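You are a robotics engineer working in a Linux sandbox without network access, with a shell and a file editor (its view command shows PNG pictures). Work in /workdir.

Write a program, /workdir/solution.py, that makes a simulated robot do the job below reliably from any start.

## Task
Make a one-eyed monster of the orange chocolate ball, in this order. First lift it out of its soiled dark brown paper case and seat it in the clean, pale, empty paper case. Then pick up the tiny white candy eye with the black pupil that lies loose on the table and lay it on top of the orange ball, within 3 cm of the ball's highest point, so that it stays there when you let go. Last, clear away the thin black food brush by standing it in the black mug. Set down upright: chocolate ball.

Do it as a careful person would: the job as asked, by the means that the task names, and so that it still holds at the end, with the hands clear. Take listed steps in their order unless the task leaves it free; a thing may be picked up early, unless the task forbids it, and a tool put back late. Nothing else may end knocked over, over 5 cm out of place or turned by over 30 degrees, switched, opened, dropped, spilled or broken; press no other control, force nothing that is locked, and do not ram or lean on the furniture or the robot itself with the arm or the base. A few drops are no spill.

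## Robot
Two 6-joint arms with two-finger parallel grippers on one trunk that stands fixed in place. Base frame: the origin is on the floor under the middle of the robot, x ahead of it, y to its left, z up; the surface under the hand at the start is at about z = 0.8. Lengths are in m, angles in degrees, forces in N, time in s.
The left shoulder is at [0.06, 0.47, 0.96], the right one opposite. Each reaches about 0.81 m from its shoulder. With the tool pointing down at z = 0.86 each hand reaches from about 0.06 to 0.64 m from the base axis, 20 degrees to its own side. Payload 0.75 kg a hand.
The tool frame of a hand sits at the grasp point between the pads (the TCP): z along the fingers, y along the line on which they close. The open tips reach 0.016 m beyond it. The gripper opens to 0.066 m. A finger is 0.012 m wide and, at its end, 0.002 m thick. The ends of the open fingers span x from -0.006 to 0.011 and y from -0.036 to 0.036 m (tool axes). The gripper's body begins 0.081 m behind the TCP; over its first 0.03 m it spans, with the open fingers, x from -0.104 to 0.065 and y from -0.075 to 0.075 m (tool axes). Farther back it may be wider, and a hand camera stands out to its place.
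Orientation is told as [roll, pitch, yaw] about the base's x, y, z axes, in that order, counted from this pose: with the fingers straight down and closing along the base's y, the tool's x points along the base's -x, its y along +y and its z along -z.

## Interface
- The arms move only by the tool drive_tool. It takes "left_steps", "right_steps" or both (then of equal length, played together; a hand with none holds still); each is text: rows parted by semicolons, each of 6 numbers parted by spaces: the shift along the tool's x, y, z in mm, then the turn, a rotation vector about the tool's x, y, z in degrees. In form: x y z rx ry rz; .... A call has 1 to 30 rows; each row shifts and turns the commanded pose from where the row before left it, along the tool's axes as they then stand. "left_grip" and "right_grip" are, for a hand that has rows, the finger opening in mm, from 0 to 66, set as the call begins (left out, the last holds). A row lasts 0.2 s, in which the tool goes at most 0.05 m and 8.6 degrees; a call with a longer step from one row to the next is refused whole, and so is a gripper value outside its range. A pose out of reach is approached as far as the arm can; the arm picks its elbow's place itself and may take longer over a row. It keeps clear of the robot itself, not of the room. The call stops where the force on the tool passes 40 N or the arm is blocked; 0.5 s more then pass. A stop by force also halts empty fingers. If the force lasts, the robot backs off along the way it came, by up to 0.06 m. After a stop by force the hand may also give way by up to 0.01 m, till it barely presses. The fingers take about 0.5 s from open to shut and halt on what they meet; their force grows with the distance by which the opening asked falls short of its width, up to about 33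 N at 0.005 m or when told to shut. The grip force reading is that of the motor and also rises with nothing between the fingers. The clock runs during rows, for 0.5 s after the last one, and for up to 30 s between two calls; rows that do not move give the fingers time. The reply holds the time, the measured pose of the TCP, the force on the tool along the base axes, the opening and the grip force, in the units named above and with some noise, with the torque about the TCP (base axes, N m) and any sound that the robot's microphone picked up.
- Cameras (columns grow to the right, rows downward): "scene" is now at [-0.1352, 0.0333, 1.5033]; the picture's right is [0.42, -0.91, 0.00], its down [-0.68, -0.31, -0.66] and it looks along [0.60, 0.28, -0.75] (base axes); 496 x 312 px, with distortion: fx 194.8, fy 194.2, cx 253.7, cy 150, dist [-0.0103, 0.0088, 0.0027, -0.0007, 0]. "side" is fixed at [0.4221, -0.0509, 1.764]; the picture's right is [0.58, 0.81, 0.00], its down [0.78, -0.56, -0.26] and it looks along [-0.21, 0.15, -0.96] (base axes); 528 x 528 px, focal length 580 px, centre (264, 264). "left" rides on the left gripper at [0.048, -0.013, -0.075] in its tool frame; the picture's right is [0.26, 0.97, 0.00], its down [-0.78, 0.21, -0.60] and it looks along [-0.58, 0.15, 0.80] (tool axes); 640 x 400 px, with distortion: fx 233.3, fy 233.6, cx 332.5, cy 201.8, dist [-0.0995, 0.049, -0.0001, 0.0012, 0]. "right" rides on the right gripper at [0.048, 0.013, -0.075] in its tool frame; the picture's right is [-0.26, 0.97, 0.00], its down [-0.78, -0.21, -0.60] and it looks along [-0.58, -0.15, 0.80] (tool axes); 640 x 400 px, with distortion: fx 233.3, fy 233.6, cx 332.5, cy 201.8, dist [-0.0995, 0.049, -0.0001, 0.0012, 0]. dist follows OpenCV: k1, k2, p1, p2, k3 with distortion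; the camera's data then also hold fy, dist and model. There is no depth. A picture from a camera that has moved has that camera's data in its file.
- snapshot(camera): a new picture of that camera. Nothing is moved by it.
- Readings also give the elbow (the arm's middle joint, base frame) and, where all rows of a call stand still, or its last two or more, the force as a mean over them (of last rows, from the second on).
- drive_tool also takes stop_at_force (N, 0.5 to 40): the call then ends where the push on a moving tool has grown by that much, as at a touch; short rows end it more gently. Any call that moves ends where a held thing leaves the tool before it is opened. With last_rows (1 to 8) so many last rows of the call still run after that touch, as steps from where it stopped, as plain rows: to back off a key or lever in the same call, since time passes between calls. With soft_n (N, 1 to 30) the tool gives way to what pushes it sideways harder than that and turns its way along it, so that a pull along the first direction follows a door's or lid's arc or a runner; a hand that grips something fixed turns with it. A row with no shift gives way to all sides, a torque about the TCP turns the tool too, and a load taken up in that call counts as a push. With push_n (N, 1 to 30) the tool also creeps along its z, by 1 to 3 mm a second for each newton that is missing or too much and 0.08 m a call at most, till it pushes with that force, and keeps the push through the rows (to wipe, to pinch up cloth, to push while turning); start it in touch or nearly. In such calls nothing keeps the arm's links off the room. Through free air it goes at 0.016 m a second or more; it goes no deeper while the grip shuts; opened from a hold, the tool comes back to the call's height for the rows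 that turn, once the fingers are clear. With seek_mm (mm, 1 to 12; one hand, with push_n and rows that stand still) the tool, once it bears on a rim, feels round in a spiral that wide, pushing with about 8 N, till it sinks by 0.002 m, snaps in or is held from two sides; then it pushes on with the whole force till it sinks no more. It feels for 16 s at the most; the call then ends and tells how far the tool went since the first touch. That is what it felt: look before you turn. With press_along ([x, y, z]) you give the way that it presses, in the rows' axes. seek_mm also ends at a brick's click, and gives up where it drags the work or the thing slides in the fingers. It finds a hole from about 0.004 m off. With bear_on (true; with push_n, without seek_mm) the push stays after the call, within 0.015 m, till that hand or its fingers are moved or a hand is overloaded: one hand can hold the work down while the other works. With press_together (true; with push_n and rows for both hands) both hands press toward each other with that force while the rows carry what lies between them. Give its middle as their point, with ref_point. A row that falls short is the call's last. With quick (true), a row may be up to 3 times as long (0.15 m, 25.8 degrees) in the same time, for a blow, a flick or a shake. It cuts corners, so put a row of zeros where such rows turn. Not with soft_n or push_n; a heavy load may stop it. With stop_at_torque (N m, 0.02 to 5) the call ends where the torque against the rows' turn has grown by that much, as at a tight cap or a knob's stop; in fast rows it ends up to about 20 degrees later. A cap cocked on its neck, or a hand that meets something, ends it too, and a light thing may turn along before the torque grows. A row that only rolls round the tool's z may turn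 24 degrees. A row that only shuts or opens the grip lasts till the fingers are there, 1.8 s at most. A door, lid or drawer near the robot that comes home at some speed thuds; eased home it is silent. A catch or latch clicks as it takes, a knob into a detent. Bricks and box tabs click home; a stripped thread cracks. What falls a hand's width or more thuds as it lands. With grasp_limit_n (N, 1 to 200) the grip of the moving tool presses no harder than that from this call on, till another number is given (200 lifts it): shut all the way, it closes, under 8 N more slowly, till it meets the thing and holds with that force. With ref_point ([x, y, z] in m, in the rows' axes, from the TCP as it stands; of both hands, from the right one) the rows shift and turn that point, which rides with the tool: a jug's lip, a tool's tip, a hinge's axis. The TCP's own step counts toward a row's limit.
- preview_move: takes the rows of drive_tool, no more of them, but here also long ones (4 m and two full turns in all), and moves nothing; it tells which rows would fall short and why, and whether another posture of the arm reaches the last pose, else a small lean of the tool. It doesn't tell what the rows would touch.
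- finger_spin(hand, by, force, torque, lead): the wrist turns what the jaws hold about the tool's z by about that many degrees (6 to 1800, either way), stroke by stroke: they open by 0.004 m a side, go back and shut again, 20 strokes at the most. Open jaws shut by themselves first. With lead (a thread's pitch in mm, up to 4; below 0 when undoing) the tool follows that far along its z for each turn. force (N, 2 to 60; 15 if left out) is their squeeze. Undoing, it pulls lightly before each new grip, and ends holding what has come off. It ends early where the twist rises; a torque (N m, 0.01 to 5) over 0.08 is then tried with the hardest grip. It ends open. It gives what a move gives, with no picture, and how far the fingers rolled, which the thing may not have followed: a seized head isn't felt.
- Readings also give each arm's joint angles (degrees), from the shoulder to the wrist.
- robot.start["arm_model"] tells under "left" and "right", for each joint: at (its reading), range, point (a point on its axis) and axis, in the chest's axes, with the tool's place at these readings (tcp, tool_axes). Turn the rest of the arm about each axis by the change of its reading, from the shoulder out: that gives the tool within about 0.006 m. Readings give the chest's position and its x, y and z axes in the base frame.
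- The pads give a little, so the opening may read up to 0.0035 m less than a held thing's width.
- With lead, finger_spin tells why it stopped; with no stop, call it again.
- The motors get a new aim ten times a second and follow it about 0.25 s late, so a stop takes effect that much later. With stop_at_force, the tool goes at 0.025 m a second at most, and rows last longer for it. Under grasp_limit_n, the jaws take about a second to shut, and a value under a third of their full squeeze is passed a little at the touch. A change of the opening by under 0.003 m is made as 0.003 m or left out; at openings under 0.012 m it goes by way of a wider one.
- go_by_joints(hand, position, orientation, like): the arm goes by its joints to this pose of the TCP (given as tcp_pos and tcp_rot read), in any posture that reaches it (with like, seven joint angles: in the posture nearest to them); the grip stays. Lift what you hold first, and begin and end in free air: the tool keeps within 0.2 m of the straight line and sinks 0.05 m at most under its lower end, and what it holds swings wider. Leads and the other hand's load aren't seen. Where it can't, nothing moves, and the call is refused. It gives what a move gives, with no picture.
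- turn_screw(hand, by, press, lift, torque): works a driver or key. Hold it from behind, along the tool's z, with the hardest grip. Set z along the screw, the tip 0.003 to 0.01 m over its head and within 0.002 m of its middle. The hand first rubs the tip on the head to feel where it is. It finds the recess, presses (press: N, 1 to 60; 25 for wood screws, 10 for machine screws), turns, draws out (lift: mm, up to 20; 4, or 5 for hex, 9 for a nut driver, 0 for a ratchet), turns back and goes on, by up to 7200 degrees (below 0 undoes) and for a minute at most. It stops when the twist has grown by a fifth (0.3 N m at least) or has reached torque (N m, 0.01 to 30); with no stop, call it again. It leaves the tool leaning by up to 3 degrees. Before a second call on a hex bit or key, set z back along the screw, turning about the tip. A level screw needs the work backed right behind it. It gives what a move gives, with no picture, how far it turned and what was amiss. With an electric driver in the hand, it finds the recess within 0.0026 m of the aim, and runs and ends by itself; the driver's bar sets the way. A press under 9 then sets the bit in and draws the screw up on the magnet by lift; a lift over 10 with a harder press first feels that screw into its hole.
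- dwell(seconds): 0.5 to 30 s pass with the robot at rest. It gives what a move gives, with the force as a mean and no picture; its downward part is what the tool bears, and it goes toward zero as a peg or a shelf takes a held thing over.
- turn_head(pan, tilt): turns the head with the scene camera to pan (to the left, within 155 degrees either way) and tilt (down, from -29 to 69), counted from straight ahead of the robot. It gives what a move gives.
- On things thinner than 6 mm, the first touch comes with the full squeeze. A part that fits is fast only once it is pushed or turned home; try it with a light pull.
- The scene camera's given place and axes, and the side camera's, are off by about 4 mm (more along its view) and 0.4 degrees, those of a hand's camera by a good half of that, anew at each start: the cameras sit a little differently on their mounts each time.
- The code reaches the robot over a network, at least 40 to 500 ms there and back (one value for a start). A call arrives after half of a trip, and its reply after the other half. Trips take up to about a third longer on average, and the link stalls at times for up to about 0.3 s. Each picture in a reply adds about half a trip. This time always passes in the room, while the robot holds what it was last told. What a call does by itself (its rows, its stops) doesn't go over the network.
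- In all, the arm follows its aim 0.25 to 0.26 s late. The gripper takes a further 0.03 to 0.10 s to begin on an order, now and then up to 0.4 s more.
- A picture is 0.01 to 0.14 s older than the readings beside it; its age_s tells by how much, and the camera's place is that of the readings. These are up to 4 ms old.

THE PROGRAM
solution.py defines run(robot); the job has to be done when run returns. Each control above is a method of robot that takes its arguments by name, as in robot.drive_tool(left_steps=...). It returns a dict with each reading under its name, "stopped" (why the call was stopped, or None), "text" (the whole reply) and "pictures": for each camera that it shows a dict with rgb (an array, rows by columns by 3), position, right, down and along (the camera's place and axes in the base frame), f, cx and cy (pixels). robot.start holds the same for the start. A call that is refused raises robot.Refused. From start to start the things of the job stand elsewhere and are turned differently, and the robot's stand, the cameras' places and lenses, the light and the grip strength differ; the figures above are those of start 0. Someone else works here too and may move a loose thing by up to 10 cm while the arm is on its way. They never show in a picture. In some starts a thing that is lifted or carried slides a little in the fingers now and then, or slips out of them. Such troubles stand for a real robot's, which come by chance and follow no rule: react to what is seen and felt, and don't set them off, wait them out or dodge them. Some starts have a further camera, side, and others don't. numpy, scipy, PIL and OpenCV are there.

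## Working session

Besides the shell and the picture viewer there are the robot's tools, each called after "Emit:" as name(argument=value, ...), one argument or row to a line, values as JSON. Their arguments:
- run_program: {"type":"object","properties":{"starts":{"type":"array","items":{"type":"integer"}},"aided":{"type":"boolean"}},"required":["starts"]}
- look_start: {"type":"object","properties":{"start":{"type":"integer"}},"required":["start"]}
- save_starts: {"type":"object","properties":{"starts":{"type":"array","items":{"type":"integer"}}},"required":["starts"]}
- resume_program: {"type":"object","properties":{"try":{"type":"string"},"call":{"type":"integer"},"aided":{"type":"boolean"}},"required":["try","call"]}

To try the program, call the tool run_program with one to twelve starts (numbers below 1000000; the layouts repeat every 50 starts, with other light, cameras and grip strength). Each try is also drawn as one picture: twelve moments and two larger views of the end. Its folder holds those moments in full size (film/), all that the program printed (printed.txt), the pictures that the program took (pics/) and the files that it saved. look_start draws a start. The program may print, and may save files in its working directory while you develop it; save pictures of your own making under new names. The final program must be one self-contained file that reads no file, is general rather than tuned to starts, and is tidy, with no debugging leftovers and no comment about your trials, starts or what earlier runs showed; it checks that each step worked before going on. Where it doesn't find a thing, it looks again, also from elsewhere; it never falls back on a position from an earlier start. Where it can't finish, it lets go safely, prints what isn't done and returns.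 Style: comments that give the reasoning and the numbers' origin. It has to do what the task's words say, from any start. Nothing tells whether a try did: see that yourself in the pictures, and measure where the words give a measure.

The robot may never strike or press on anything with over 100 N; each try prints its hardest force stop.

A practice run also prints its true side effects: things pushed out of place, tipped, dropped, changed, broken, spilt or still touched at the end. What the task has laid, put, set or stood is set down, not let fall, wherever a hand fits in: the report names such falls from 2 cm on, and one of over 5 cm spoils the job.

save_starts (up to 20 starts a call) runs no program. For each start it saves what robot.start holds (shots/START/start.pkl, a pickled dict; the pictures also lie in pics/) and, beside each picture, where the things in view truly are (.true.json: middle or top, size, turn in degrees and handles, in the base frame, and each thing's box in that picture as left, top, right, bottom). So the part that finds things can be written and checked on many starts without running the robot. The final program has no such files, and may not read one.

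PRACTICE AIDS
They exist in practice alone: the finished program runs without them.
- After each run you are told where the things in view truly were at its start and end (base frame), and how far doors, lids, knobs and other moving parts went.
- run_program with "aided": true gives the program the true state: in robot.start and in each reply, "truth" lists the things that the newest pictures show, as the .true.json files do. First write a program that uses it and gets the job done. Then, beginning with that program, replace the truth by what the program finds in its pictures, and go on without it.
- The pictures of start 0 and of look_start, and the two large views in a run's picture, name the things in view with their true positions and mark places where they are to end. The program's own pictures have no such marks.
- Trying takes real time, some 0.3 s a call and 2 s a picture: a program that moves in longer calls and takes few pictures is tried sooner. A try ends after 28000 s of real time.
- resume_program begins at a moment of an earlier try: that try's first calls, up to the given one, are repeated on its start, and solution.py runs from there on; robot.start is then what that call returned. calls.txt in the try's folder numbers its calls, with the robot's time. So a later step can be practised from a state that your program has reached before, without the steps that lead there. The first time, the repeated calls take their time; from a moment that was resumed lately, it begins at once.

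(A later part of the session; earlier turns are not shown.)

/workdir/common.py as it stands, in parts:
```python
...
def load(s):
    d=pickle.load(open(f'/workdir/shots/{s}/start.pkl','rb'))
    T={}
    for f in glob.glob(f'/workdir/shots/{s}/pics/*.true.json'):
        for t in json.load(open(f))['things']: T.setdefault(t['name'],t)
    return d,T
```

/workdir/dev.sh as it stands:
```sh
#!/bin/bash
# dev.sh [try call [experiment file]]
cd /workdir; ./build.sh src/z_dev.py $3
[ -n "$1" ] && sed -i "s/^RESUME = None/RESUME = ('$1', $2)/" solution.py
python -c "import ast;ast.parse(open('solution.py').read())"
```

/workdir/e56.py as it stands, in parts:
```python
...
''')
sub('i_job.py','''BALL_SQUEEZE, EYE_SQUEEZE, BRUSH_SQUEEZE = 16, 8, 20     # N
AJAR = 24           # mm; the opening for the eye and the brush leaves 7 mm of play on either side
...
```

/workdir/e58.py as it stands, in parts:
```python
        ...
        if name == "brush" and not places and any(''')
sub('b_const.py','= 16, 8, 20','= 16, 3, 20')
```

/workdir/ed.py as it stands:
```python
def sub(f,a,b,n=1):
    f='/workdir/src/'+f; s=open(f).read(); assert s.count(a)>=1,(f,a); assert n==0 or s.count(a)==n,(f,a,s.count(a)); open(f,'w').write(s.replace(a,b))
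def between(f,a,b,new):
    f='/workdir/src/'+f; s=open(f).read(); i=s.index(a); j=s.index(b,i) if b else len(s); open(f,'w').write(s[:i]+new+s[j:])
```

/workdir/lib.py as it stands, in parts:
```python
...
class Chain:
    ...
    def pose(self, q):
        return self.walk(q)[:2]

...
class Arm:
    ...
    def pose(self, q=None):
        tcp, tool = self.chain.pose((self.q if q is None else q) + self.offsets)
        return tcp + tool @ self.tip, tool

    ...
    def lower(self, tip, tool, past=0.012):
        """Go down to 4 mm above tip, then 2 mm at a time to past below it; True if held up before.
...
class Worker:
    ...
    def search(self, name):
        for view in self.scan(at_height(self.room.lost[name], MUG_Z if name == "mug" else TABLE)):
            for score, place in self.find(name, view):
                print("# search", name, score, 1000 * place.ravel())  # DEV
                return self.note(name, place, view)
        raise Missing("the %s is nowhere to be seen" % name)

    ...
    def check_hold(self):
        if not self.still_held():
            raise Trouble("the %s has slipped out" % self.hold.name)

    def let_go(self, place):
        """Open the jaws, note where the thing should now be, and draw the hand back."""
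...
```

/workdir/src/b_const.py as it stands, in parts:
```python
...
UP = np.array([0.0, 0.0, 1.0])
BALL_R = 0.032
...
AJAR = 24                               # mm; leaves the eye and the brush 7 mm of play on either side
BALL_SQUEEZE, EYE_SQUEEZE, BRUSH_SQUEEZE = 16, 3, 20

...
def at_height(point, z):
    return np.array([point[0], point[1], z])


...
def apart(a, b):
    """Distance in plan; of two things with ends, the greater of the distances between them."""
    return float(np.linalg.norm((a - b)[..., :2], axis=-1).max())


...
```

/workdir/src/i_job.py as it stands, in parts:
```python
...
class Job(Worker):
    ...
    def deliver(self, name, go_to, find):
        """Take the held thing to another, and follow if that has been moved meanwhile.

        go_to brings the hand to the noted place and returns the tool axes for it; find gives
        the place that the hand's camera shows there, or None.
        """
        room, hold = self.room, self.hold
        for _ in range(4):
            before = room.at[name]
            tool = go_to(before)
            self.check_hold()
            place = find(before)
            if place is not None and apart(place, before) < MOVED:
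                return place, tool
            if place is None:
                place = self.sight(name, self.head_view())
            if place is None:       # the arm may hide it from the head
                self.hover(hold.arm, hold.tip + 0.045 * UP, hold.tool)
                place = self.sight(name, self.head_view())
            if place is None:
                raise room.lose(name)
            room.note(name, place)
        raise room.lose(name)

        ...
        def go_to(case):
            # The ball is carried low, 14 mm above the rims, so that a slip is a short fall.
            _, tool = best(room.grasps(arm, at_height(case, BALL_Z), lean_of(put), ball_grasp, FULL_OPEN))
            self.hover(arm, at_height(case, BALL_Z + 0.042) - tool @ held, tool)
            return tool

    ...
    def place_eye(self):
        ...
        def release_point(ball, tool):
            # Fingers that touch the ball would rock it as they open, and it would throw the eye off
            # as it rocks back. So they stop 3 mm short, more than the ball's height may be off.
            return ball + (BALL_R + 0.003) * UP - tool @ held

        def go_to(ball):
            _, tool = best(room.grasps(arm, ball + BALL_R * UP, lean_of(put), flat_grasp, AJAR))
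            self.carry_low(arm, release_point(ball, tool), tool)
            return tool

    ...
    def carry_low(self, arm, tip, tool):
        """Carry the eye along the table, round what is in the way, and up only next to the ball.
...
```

```bash
cd /workdir && cat > t76.py <<'E'
import pickle,re,numpy as np
C=pickle.load(open('rel.pkl','rb')); v=[]
for d,rs in C.items():
    if int(d[5:8])<18: continue
    L=[l for l in open(d+'/out.txt') if '# over ball' in l]
    for r in rs:
        m=[l for l in L if 0<r[0]-int(l[:3])<=1]
        if m and r[1]<8:
            o=np.array(re.search(r'\[(.*)\]',m[-1]).group(1).split(),float)
            v.append((r[2]-3-o[2],r[1],np.hypot(*o[:2]),r[3]))
v=np.array(v); up=v[:,3]<90
print(np.sort(v[up,0]).round(1),v[up,0].mean(),v[up,0].std(),'down',v[~up,0].round(1)); print(np.c_[v[:,1],v[:,2]].round().astype(int).T)
E
python t76.py
```

```text
[-1.3 -1.2 -1.2 -1.  -1.  -0.9 -0.8 -0.7 -0.6 -0.4 -0.4 -0.3 -0.3 -0.2
 -0.2 -0.2 -0.1 -0.1 -0.   0.1  0.3  0.3  0.4  0.4  0.4  0.4  0.4  0.5
  0.6  0.6  0.7  0.9  1.1  1.3] -0.06945716432008615 0.6858144955522094 down [ 0.5 -1.1  0.8  2.2 -0.9]
[[2 1 2 2 1 1 2 1 4 3 1 1 0 0 2 0 3 1 3 1 2 1 2 3 1 1 2 1 1 2 2 2 1 0 1 1
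  1 3 3]
 [1 2 1 0 1 0 2 0 4 4 1 1 1 1 2 2 1 1 3 0 3 1 2 3 1 1 2 2 1 1 1 2 1 1 2 1
  1 2 4]]
```

```bash
cd /workdir && cat > e60.py <<'E'
from ed import *
sub('b_const.py','= 16, 3, 20','= 16, 8, 20')
between('i_job.py','''            # Fingers that touch the ball would rock it''','''        def go_to(ball):''','''            # Fingers that touch the ball would rock it as they open, and an eye that falls by 4 mm
            # may tumble off. So they stop 1.5 mm short, which is what the ball's height may be off.
            return ball + (BALL_R + 0.0015) * UP - tool @ held

''')
sub('i_job.py','self.carry_low(arm, release_point(ball, tool), tool)','self.carry_low(arm, release_point(ball, tool) + 0.003 * UP, tool)')
between('i_job.py','''        for _ in range(4):
            print("# over ball"''','''        self.check_hold()
        self.let_go(ball''','''        for attempt in range(4):
            touched = arm.lower(tip, put, past=0)
            here = arm.pose()[0]
            print("# over ball", 1000 * (here - tip), touched)  # DEV
            if touched:
                tip = at_height(tip, here[2] + 0.001)
            elif apart(here, tip) < 0.002 + 0.0007 * attempt and here[2] > tip[2] - 0.001:
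                break
''')
E
python e60.py && sed -i 's/r\[2\]-3-o/r[2]-1.5-o/; s/<18/<27/' t76.py && ./dev.sh && echo built
```

```text
built
```

```bash
cd /workdir && ls && wc -l src/*.py && ls runs | tail -5 && python -c "import ast;ast.parse(open('solution.py').read());print('ok')"
```

```text
allv.py
build.sh
caserows.pkl
common.py
dev.sh
disc.pkl
e1.py
e40.py
e41.py
e42.py
e43.py
e44.py
e45.py
e46.py
e47.py
e48.py
e49.py
e50.py
e51.py
e52.py
e53.py
e54.py
e55.py
e56.py
e57.py
e58.py
e59.py
e60.py
ed.py
ev.py
fallen.pkl
fallen2.pkl
feet.pkl
fing.py
fing2.py
fingfit.pkl
handviews.pkl
hv.py
jl.py
lg.py
lib.py
map.npy
mont.py
mugrows.pkl
mugviews.pkl
offl.py
old
pics
plot.py
pm.py
poses.pkl
pv.py
pw.py
rel.pkl
rp.py
rpl.py
runs
shots
sm.py
solution.py
src
start0
t1.py
t10.py
t11.py
t12.py
t13.py
t14.py
t15.py
t16.py
t17.py
t18.py
t19.py
t2.py
t20.py
t21.py
t22.py
t23.py
t24.py
t25.py
t26.py
t27.py
t28.py
t29.py
t3.py
t30.py
t31.py
t32.py
t33.py
t34.py
t35.py
t36.py
t37.py
t38.py
t39.py
t4.py
t40.py
t41.py
t42.py
t43.py
t44.py
t45.py
t46.py
t47.py
t48.py
t49.py
t5.py
t50.py
t51.py
t52.py
t53.py
t54.py
t55.py
t56.py
t6.py
t60.py
t61.py
t62.py
t63.py
t64.py
t65.py
t66.py
t67.py
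t68.py
t69.py
t7.py
t70.py
t71.py
t72.py
t73.py
t74.py
t75.py
t76.py
t8.py
t9.py
tmap.py
vis0.py
x1.py
x2.py
x3.py
x4.py
    17 src/a_head.py
   131 src/b_const.py
   123 src/c_view.py
   307 src/d_arm.py
   139 src/e_cal.py
    95 src/f1_ball.py
    74 src/f2_eye.py
   137 src/f3_case.py
   102 src/f4_brush.py
   126 src/g_room.py
   301 src/h_work.py
   526 src/i_job.py
    49 src/z_dev.py
  2127 total
026_start53
026_start63
026_start65
026_start69
026_start73
ok
```

```bash
cd /workdir && cat src/a_head.py src/b_const.py src/c_view.py src/d_arm.py
```

```text
"""One-eyed chocolate monster: ball into the clean case, eye onto the ball, brush into the mug.

The arms' readings are off by several degrees and their joints stick, while the ball leaves
1 mm of play on either side of the open fingers. So the program first calibrates itself (each
hand camera against its fingertips, the joints against the table's pattern), then measures every
thing from close by just before it acts, and checks each step in a new picture.

Units are m, s, N and radians, unless a name or a comment says otherwise.
"""
import collections
import itertools

import cv2
import numpy as np
from scipy.ndimage import binary_closing, grey_closing, label, map_coordinates, uniform_filter1d
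from scipy.optimize import least_squares

# ---------------------------------------------------------------- sizes

TABLE = 0.8                     # height of the table top
UP = np.array([0.0, 0.0, 1.0])
BALL_R = 0.032
BALL_Z = TABLE + 0.033          # its middle, when it rests on a case's paper floor
FOOT_R = 0.012                  # of the flat foot that it stands on
FOOT_TILT = 2 * np.arctan(FOOT_R / BALL_R)      # tipped over, it rests on its side and the foot's edge
CASE_R = 0.0385                 # middle of the pleated rim
CASE_Z = TABLE + 0.029
PLEATS = 50
CASES = ("clean case", "soiled case")
EYE_H = 0.004
EYE_R = 0.0053
PUPIL_R = 0.0025
BRUSH_L = 0.153
BRUSH_Z = TABLE + 0.003         # its axis, when it lies on the table
BRUSH_GRIP = 0.035              # from its upper end: the fingers then stay 20 mm above the mug's rim
MUG_R = 0.039
RIM_R = 0.038                   # middle of its rim
MUG_Z = TABLE + 0.095
MUG_FLOOR = TABLE + 0.007

# The part of the table in which the hands can work: x from, x to, y from, y to.
ZONE = (0.16, 0.62, -0.36, 0.50)
BACK_X, BACK_Z = 0.645, 0.96    # behind it stand the decorations, the nearest candle this high
SAFE_Z = MUG_Z + 0.02           # fingertips at this height clear all that stands in it
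MOVED = 0.012                   # two looks at a thing that hasn't been moved agree within this

# The gripper in tool axes. The fingers are wedges that end in an edge 9.7 mm long and 2.2 mm
# thick. All poses below are those of TIP, the point midway between the two edges.
TIP = np.array([0.0035, 0.0, 0.0165])
TIP_HALF = 0.0049
TIP_THICK = 0.0022
FLARE_NEAR, FLARE_FAR = 0.208, 0.354    # slopes of a wedge's sides, toward and away from the camera
FLARE_OUT, FLARE_IN = 0.406, 0.095      # slopes of its back and of its pad
FULL_OPEN = 66                          # mm
AJAR = 24                               # mm; leaves the eye and the brush 7 mm of play on either side
BALL_SQUEEZE, EYE_SQUEEZE, BRUSH_SQUEEZE = 16, 8, 20


class Trouble(Exception):
    """A step did not go as planned; it can be begun anew from a fresh look."""


class Missing(Exception):
    """A thing doesn't show from anywhere, so trying again is of no use."""


# ---------------------------------------------------------------- geometry

def unit(v):
    return v / np.linalg.norm(v, axis=-1, keepdims=True)


def rot(vector):
    return cv2.Rodrigues(np.asarray(vector, float))[0]


def rotvec(matrix):
    return cv2.Rodrigues(np.ascontiguousarray(matrix))[0].ravel()


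def angle_about(axis, a, b):
    """The turn about a unit axis that brings a into the half plane of b."""
    return np.arctan2(axis @ np.cross(a, b), a @ b - (a @ axis) * (b @ axis))


def heading(angle):
    return np.stack([np.cos(angle), np.sin(angle), np.zeros_like(angle)], -1)


def circle(count):
    return heading(np.arange(count) * 2 * np.pi / count)


def attitude(yaw, lean):
    """Tool axes with the jaws level and the fingers leaning from straight down toward yaw."""
    return rot(UP * yaw) @ rot([0.0, -lean, 0.0]) @ np.diag([-1.0, 1.0, -1.0])


def lean_of(tool):
    return np.arcsin(-tool[2, 0])


def tilt_of(base):
    """How far from upright a thing is whose base faces this way."""
    return np.arccos(np.clip(-base[2], -1, 1))


def level_grid(zone, z, step):
    x, y = np.meshgrid(np.arange(zone[0], zone[1], step), np.arange(zone[2], zone[3], step),
                       indexing="ij")
    return np.stack([x, y, np.full_like(x, z)], -1)


def tilts(most, step=0.028):
    """Axes tilted every way from upright, by up to most; a step is 1 mm on the ball."""
    turns = level_grid((-most, most, -most, most), 0, step).reshape(-1, 3)
    return np.array([rot(turn) for turn in turns if np.linalg.norm(turn) < most])


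def at_height(point, z):
    return np.array([point[0], point[1], z])


def around(point, reach):
    """The part of the zone near a point."""
    x, y = np.clip(point[:2], ZONE[::2], ZONE[1::2])
    return (max(x - reach, ZONE[0]), min(x + reach, ZONE[1]), max(y - reach, ZONE[2]), min(y + reach, ZONE[3]))


def in_zone(points, zone):
    x, y = points[..., 0], points[..., 1]
    return (zone[0] < x) & (x < zone[1]) & (zone[2] < y) & (y < zone[3])


def apart(a, b):
    """Distance in plan; of two things with ends, the greater of the distances between them."""
    return float(np.linalg.norm((a - b)[..., :2], axis=-1).max())


def middle_of(place):
    return place.reshape(-1, 3).mean(0)


def best(options):
    """Of tuples that begin with a score, the one with the highest."""
    return max(options, key=lambda option: option[0])


# ---------------------------------------------------------------- pictures

class View:
    """A picture with the pose and the lens of its camera."""

    def __init__(self, picture):
        self.rgb = picture["rgb"].astype(np.float32)
        self.place = np.array(picture["position"], float)
        self.axes = np.column_stack([picture["right"], picture["down"], picture["along"]])
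        self.f = picture["f"]
        self.lens = np.array([[self.f, 0, picture["cx"]],
                              [0, picture.get("fy", self.f), picture["cy"]], [0, 0, 1]])
        self.dist = np.array(picture.get("dist", np.zeros(5)), float)
        self.free = np.ones(self.rgb.shape[:2], np.uint8)   # 0 where the own fingers hide the room
        self.grey = self.rgb[..., 0] + self.rgb[..., 1] + 10    # the warm light has little blue

    def pixels(self, points):
        """Where points appear; those behind the camera or far off its axis go off the picture."""
        local = (np.asarray(points) - self.place) @ self.axes
        depth = np.maximum(local[..., 2], 1e-6)
        x, y = np.clip(local[..., 0] / depth, -4, 4), np.clip(local[..., 1] / depth, -4, 4)
        k1, k2, p1, p2, k3 = self.dist
        rr = x * x + y * y
        gain = np.where(rr < 4, 1 + rr * (k1 + rr * (k2 + rr * k3)), 9.0)
        u = x * gain + 2 * p1 * x * y + p2 * (rr + 2 * x * x)
        v = y * gain + p1 * (rr + 2 * y * y) + 2 * p2 * x * y
        return np.stack([self.lens[0, 0] * u + self.lens[0, 2],
                         self.lens[1, 1] * v + self.lens[1, 2]], -1)

    def rays(self, pixels):
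        flat = cv2.undistortPointsIter(np.asarray(pixels, float).reshape(-1, 1, 2), self.lens,
                                       self.dist, None, None, (cv2.TERM_CRITERIA_COUNT, 20, 0))
        return unit(np.column_stack([flat[:, 0], np.ones(len(flat))]) @ self.axes.T)

    def on_level(self, pixels, z):
        rays = self.rays(pixels)
        return self.place + rays * (z - self.place[2]) / np.minimum(rays[:, 2:], -1e-3)

    def sample(self, image, points):
        return sample(image, self.pixels(points))

    def shows(self, points):
        pixels = self.pixels(points)
        return map_coordinates(self.free, [pixels[..., 1], pixels[..., 0]], order=0, cval=0) > 0

    def seen(self, image, points):
        """The image at those of the points that show; not a number if none does."""
        values, shown = self.sample(image, points), self.shows(points)
        return values[shown] if shown.any() else values * np.nan

    def plan(self, image, grid):
        """The image as seen from straight above on a grid of points, and where it is valid."""
        pixels = self.pixels(grid).astype(np.float32)
        return (cv2.remap(image, pixels, None, cv2.INTER_LINEAR, borderMode=cv2.BORDER_REPLICATE),
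                cv2.remap(self.free, pixels, None, cv2.INTER_NEAREST) > 0)

    def outline(self, middle, radius):
        """A mask of the pixels that a ball covers."""
        way = middle - self.place
        first = unit(np.cross(way, self.axes[:, 1]))
        out = circle(40)[:, :2] @ [first, unit(np.cross(way, first))]
        size = np.tan(np.arcsin(min(radius / np.linalg.norm(way), 0.9)))
        corners = np.round(self.pixels(self.place + unit(way) + size * out)).astype(np.int32)
        return cv2.fillPoly(np.zeros_like(self.free), [corners], 1)

    def hide(self, middle, radius):
        """Blank out a ball, and 3 px round it."""
        self.free[cv2.dilate(self.outline(middle, radius), disc(3)) > 0] = 0

    def wood(self, image=None):
        """The light of the bare table, which fills at least a quarter of any picture of it."""
        return np.percentile((self.grey if image is None else image)[self.free > 0], 80)

    def darkness(self, points, aside):
        """How much darker the points are than what lies to either side of them."""
        ground = np.minimum(self.sample(self.grey, points + aside), self.sample(self.grey, points - aside))
        return (1 - self.sample(self.grey, points) / ground) * self.shows(points)

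    def threads(self, middle, radius):
        """The share of a level circle's light that is lost to dark lines under 6 mm wide."""
        points = middle + radius * circle(int(2 * np.pi * radius / 0.0005))
        grey, shown = self.sample(self.grey, points), self.shows(points)
        return np.sum(shown * (1 - grey / grey_closing(grey, 13, mode="wrap"))) / max(shown.sum(), 1)


def sample(image, pixels):
    if image.ndim == 3:
        return np.stack([sample(image[..., c], pixels) for c in range(3)], -1)
    return map_coordinates(image, [pixels[..., 1], pixels[..., 0]], order=1, mode="nearest")


def blur(image, sigma, valid=None):
    """Gaussian mean, over the valid pixels alone if these are given."""
    if valid is None:
        return cv2.GaussianBlur(image.astype(np.float32), (0, 0), sigma)
    return blur(image * valid, sigma) / (blur(valid, sigma) + 1e-6)


def disc(radius):
    size = 2 * int(round(radius)) + 1
    return cv2.getStructuringElement(cv2.MORPH_ELLIPSE, (size, size))


def ring(radius):
    """A kernel that holds just the rim of a disc."""
    return disc(round(radius)) - np.pad(disc(round(radius) - 1), 1)


def peaks(score, least, gap):
    """Rows and columns of a score's local maxima, the highest first."""
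    found = np.argwhere((score > least) & (score == cv2.dilate(score, disc(gap))))
    return found[np.argsort(-score[tuple(found.T)])]


def half_way(profiles, starts, span):
    """For each row, the fractional index at which a step from starts to starts + span is half done."""
    part = np.take_along_axis(profiles, (starts[:, None] + np.arange(span + 1))[..., None], 1)
    step = part[:, -2:].mean(1) - part[:, :2].mean(1)
    done = np.einsum("nkc,nc->nk", part - part[:, :2].mean(1, keepdims=True), step)
    done = np.clip(done / ((step ** 2).sum(1, keepdims=True) + 1e-6), 0, 1)
    return starts + span + 0.5 - done.sum(1)


# ---------------------------------------------------------------- one arm

JOINTS = [0, 1, 3, 4, 5, 6]     # the third of the seven readings is a joint that this arm lacks
LEVERS = np.array([0.6, 0.6, 0.45, 0.2, 0.2, 0.08])     # roughly, from each joint to the tips
# A joint starts to move when its aim lies this far below or above it. The shoulder carries the
# arm, so its band shifts and widens with the wrist's reach, by SAG for each metre.
BAND = np.radians([[-0.12, 0.0, -0.8, -0.1, -0.25, -0.15], [0.12, 0.4, 0.05, 0.1, 0.2, 0.15]])
SAG = np.radians([[0, -5.5, 0, 0, 0, 0], [0, -1.35, 0, 0, 0, 0]])
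# The share of a miss that goes into a band. It is small since each move also scatters by 0.2 degrees.
LEARNING = np.array([0.1, 0.25, 0.25, 0.1, 0.2, 0.1])


def finger_corners(opening, depths):
    """For each finger, the corners of its cross sections at these depths behind the tips."""
    return np.array([[[x, side * (opening / 2 + y), -d] for d in depths
                      for x in (TIP_HALF + FLARE_NEAR * d, -TIP_HALF - FLARE_FAR * d)
                      for y in (0.0, TIP_THICK + FLARE_OUT * d)] for side in (-1, 1)])


class Chain:
    """The arm's kinematics, from the robot's own model. Its last three axes meet in the wrist."""

    def __init__(self, model, chest):
        self.limits = np.radians(model["range"])[JOINTS]
        self.points = np.array(model["point"])[JOINTS] + chest
        self.axes = unit(np.array(model["axis"])[JOINTS])
        self.tool = rot(rotvec(np.transpose(model["tool_axes"])))
        self.tcp = np.array(model["tcp"]) + chest
        # Restate the model for all joints at zero.
        self.tcp, self.tool, self.points, self.axes = self.walk(-np.radians(model["at"])[JOINTS])
        self.shoulder = self.points[1]
        self.upper = self.points[2] - self.shoulder
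        self.fore = self.points[4] - self.points[2]
        self.wrist = self.tool.T @ (self.points[4] - self.tcp)
        self.straight = angle_about(self.axes[2], self.fore, self.upper)

    def walk(self, q):
        turn, shift, points, axes = np.eye(3), np.zeros(3), [], []
        for point, axis, angle in zip(self.points, self.axes, q):
            points.append(turn @ point + shift)
            axes.append(turn @ axis)
            turn = turn @ rot(axis * angle)
            shift = points[-1] - turn @ point
        return turn @ self.tcp + shift, turn @ self.tool, np.array(points), np.array(axes)

    def pose(self, q):
        return self.walk(q)[:2]

    def jacobian(self, q):
        tcp, _, points, axes = self.walk(q)
        return np.vstack([np.cross(axes, tcp - points).T, axes.T])

    def solve(self, tcp, tool):
        """Joint angles with the elbow up and the wrist bent down, or None out of reach."""
        a = self.axes
        reach = tcp + tool @ self.wrist - self.shoulder
        upper, fore = np.linalg.norm(self.upper), np.linalg.norm(self.fore)
        bend = (reach @ reach - upper ** 2 - fore ** 2) / (2 * upper * fore)
        if abs(bend) > 1:
            return None
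        q = np.zeros(6)
        q[0] = angle_about(a[0], np.cross(a[1], UP), reach)
        q[2] = self.straight + np.arccos(bend)
        q[1] = angle_about(a[1], self.upper + rot(a[2] * q[2]) @ self.fore,
                           rot(-a[0] * q[0]) @ reach)
        rest = (rot(a[0] * q[0]) @ rot(a[1] * q[1]) @ rot(a[2] * q[2])).T @ tool @ self.tool.T
        q[4] = np.arccos(np.clip(a[3] @ rest @ a[5] * np.sign(a[3] @ a[5]), -1, 1))
        q[3] = angle_about(a[3], rot(a[4] * q[4]) @ a[5], rest @ a[5])
        q[5] = angle_about(a[5], a[4], (rot(a[3] * q[3]) @ rot(a[4] * q[4])).T @ rest @ a[4])
        return q


class Arm:
    """One arm with its camera. Joint angles here are readings; poses are calibrated ones."""

    def __init__(self, robot, side):
        self.robot, self.side = robot, side
        self.sign = 1 if side == "left" else -1
        start = robot.start
        self.chain = Chain(start["arm_model"][side], np.array(start["chest position"]))
        self.offsets = np.zeros(6)      # true joint angles less their readings
        self.tip = TIP.copy()           # the fingertips' true place on the wrist
        self.learnt = np.zeros((2, 6))  # what free moves have shown about the friction bands
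        self.take(start)
        self.aim = self.q.copy()
        self.mm = FULL_OPEN             # the opening last asked for
        self.load = np.empty((0, 3))    # points of what it holds, from the tips in tool axes
        view = View(start["pictures"][side])
        tcp, tool = self.chain.pose(self.q)
        self.lens_place = tool.T @ (view.place - tcp) - TIP     # the camera, seen from the tips
        self.lens_axes = rot(rotvec(tool.T @ view.axes))

    def take(self, reply):
        """Note a reply's readings. The TCP is read finer than the joints, so it refines them."""
        q = np.radians(reply[self.side + "_joint angles"])[JOINTS]
        roll, pitch, yaw = np.radians(reply[self.side + "_tcp_rot"])
        tool = rot(UP * yaw) @ rot([0, pitch, 0]) @ rot([roll, 0, 0]) @ attitude(0, 0)
        tcp, rough = self.chain.pose(q)
        miss = np.r_[reply[self.side + "_tcp_pos"] - tcp, rotvec(tool @ rough.T)]
        # Weights are one over the readings' steps: 0.1 mm, 0.1 degrees.
        weight = np.repeat([1e4, 573.0], 3)
        rows = np.vstack([self.chain.jacobian(q) * weight[:, None], np.eye(6) * 573.0])
        self.q = q + np.linalg.lstsq(rows, np.r_[miss * weight, np.zeros(6)], rcond=None)[0]
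        self.opening = reply[self.side + "_opening"]
        self.squeeze = reply[self.side + "_finger_force"]

    def pose(self, q=None):
        tcp, tool = self.chain.pose((self.q if q is None else q) + self.offsets)
        return tcp + tool @ self.tip, tool

    def joints(self, tip, tool):
        """Readings at which the fingertips have this pose, or None if the arm can't take it well."""
        q = self.chain.solve(tip - tool @ self.tip, tool)
        if q is None:
            return None
        q = q - self.offsets
        return q if self.leeway(q) > 0 else None

    def leeway(self, q):
        """How far the joints are from their stops and from a stretched elbow or a straight wrist.

        4 degrees are kept in hand at the stops for the friction bands; near the two singular
        postures small steps of the tool would take large ones of the joints.
        """
        limits = self.chain.limits
        return min((q - limits[:, 0]).min() - np.radians(4), (limits[:, 1] - q).min() - np.radians(4),
                   q[2] - self.chain.straight - np.radians(14), q[4] - np.radians(12))

    def bearing(self, point):
        """The yaw at which the hand points away from its shoulder."""
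        return np.arctan2(*(point - self.chain.shoulder)[1::-1])

    # ------------------------------------------------------------ motion

    def jump(self, q):
        """Go through free air by the joints. This also tells where the aim is after a stop."""
        tcp, tool = self.chain.pose(q)
        turn = tool @ attitude(0, 0).T
        angles = [np.arctan2(turn[2, 1], turn[2, 2]), -np.arcsin(turn[2, 0]),
                  np.arctan2(turn[1, 0], turn[0, 0])]
        self.take(self.robot.go_by_joints(
            hand=self.side, position=tcp.tolist(), orientation=np.degrees(angles).tolist(),
            like=np.degrees(np.insert(q, 2, 0.0)).tolist()))
        self.aim = q.copy()

    def send(self, aims, **options):
        """Play joint aims as rows of drive_tool, which allows 30 rows of 50 mm and 8.6 degrees."""
        rows, aim = [], self.aim
        tcp, tool = self.chain.pose(aim)
        for goal in aims:
            end, end_tool = self.chain.pose(goal)
            parts = int(max(np.linalg.norm(end - tcp) / 0.045,
                            np.linalg.norm(rotvec(tool.T @ end_tool)) / np.radians(7.8))) + 1
            for q in np.linspace(aim, goal, parts + 1)[1:]:
                end, end_tool = self.chain.pose(q)
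                row = np.r_[tool.T @ (end - tcp) * 1000, np.degrees(rotvec(tool.T @ end_tool))]
                rows.append((" ".join("%.4f" % value for value in row), q))
                tcp, tool = end, end_tool
            aim = goal
        for first in range(0, len(rows), 30):
            part = rows[first:first + 30]
            reply = self.robot.drive_tool(
                **{self.side + "_steps": "; ".join(text for text, _ in part)}, **options)
            self.take(reply)
            self.aim = part[-1][1].copy()
            if reply["stopped"]:
                self.aim = self.q.copy()
                raise Trouble("the %s arm was stopped: %s" % (self.side, reply["stopped"]))

    def band(self, q):
        return BAND + SAG * apart(self.chain.walk(q)[2][4], self.chain.shoulder) + self.learnt

    def follow(self, path, free=True):
        """Go along joint waypoints, one a row, with each joint's aim led by its friction band.

        With free false the hand may touch something, so nothing is learnt about the bands.
        """
        last, lead, aims = self.q, self.aim - self.q, []
        way = np.zeros(6, int)
        for q in path:
            # A step that moves the tips by under 0.5 mm isn't worth crossing a band for.
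            moving = np.abs(q - last) * LEVERS > 0.0005
            way = np.where(moving, np.sign(q - last), way).astype(int)
            lead = np.choose(way + 1, [self.band(q)[0], lead, self.band(q)[1]])
            if not aims:
                aims.append(last + lead)    # take up the slack first, so that all start together
            last = np.where(moving, q, last)
            aims.append(last + lead)
        self.send(aims + aims[-1:] * 2)     # two still rows let the joints come to rest
        if free:
            miss = np.clip(last - self.q, -np.radians(1), np.radians(1))
            self.learnt += LEARNING * miss * [way < 0, way > 0]

    def line(self, tip, tool, step):
        """Joint waypoints for a straight move of the fingertips, step apart."""
        here, now = self.pose()
        turn = rotvec(tool @ now.T)
        count = int(max(np.linalg.norm(tip - here) / step, np.linalg.norm(turn) / np.radians(6))) + 1
        path = []
        for part in np.arange(1, count + 1) / count:
            turned = rot(turn * part) @ now
            q = self.chain.solve(here + (tip - here) * part - turned @ self.tip, turned)
            if q is None or self.leeway(q - self.offsets) < -np.radians(3.5):
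                raise Trouble("the %s arm can't go straight there" % self.side)
            path.append(q - self.offsets)
        return path

    def slide(self, tip, tool=None, step=0.012, within=None, free=True):
        """Move straight; with within, correct until the fingertips are that near."""
        tool = self.pose()[1] if tool is None else tool
        self.follow(self.line(tip, tool, step), free)
        for _ in range(3 if within else 0):
            if np.linalg.norm(self.pose()[0] - tip) < within:
                break
            self.follow(self.line(tip, tool, step), free)

    def lower(self, tip, tool, past=0.012):
        """Go down to 4 mm above tip, then 2 mm at a time to past below it; True if held up before.

        With its joints on their bands' edges the hand follows such a step to 0.5 mm, so a lag of
        2 mm is a touch, of 2 to 3 N. Higher up than expected, it may be slack and has to be greater.
        """
        self.slide(tip + 0.004 * UP, tool, step=0.004, free=False)
        aim, lag = None, 0.0
        for _ in range(16):
            here, now = self.pose()
            step = min(here[2] - tip[2] + past, 0.002)
            if step < 0.0005:
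                break
            change = self.line(here - step * UP, now, 1)[-1] - self.q
            if aim is None:     # the joints that do most of the work have their slack taken up
                edges = self.q + self.band(self.q)
                aim = np.where(np.abs(change) * LEVERS < step / 2, self.aim, np.where(
                    change > 0, np.maximum(self.aim, edges[1]), np.minimum(self.aim, edges[0])))
            aim = aim + change
            self.send([aim] * 3)
            z = self.pose()[0][2]
            lag = 0.0 if here[2] - z > 0.7 * step else lag + step - max(here[2] - z, 0)
            print("# touch", 1000 * (self.pose()[0] - tip), 1000 * lag)  # DEV
            if here[2] - z < step / 2 and lag > 0.0018 + np.clip(z - tip[2] - 0.001, 0, 0.003):
                # Ease off to 1 mm: else the fingers would drag, or sink when they let go.
                self.send([aim - change * (lag - 0.001) / step] * 2)
                return True
        return False

    def raised(self, q, z):
        """These joints, with the arm lifted at the shoulder until the tips are about at z."""
        tip = self.pose(q)[0]
        return q - np.eye(6)[1] * max(z - tip[2], 0) / apart(tip, self.chain.shoulder)

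    def upward(self, height):
        """Waypoints straight up, or by the shoulder alone if the wrist is at a stop."""
        tip, tool = self.pose()
        try:
            return self.line(tip + height * UP, tool, 0.006)
        except Trouble:
            return [self.raised(self.q, tip[2] + height)]

    def rise(self, height):
        """Go up slowly and without learning: the fingers may be touching something."""
        self.follow(self.upward(height), free=False)

    def grip(self, mm, newtons=200):
        """Set the opening, and wait until the jaws stand still."""
        self.mm = mm
        self.send([self.aim] * 4, **{self.side + "_grip": mm, "grasp_limit_n": newtons})
        for _ in range(5):
            before = self.opening
            if abs(before - mm / 1000) < 0.001:
                break
            self.send([self.aim] * 2)
            if abs(self.opening - before) < 0.0003:
                break

    # ------------------------------------------------------------ the hand camera

    def mount(self, view, q):
        tip, tool = self.pose(q)
        view.place, view.axes = tip + tool @ self.lens_place, tool @ self.lens_axes

    def look(self):
        view = View(self.robot.snapshot(camera=self.side)["pictures"][self.side])
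        view.arm, view.q, view.opening = self, self.q.copy(), self.opening
        self.mount(view, self.q)
        self.mask_fingers(view)
        return view

    def mask_links(self, view):
        """Blank out the arm in the head's picture: its links are 60 mm thick, its hand 110 mm."""
        _, shoulder, elbow, _, wrist, _ = self.chain.walk(self.q + self.offsets)[2]
        tip, tool = self.pose()
        for first, last, radius in ((shoulder, elbow, 0.03), (elbow, wrist, 0.03),
                                    (wrist, tip - 0.05 * tool[:, 2], 0.055)):
            for point in np.linspace(first, last, 14):
                view.hide(point, radius)

    def mask_fingers(self, view):
        """Blank out the fingers, as far back as the camera sees them."""
        tip, tool = self.pose(view.q)
        view.free[:] = 1
        for corners in finger_corners(view.opening, (0.0, 0.08)):
            edges = np.linspace(corners[:, None], corners[None], 9).reshape(-1, 3)
            pixels = np.clip(view.pixels(tip + edges @ tool.T), -2000, 2000)
            cv2.fillConvexPoly(view.free, cv2.convexHull(pixels.astype(np.int32)), 0)
        view.free = cv2.erode(view.free, disc(4))
```

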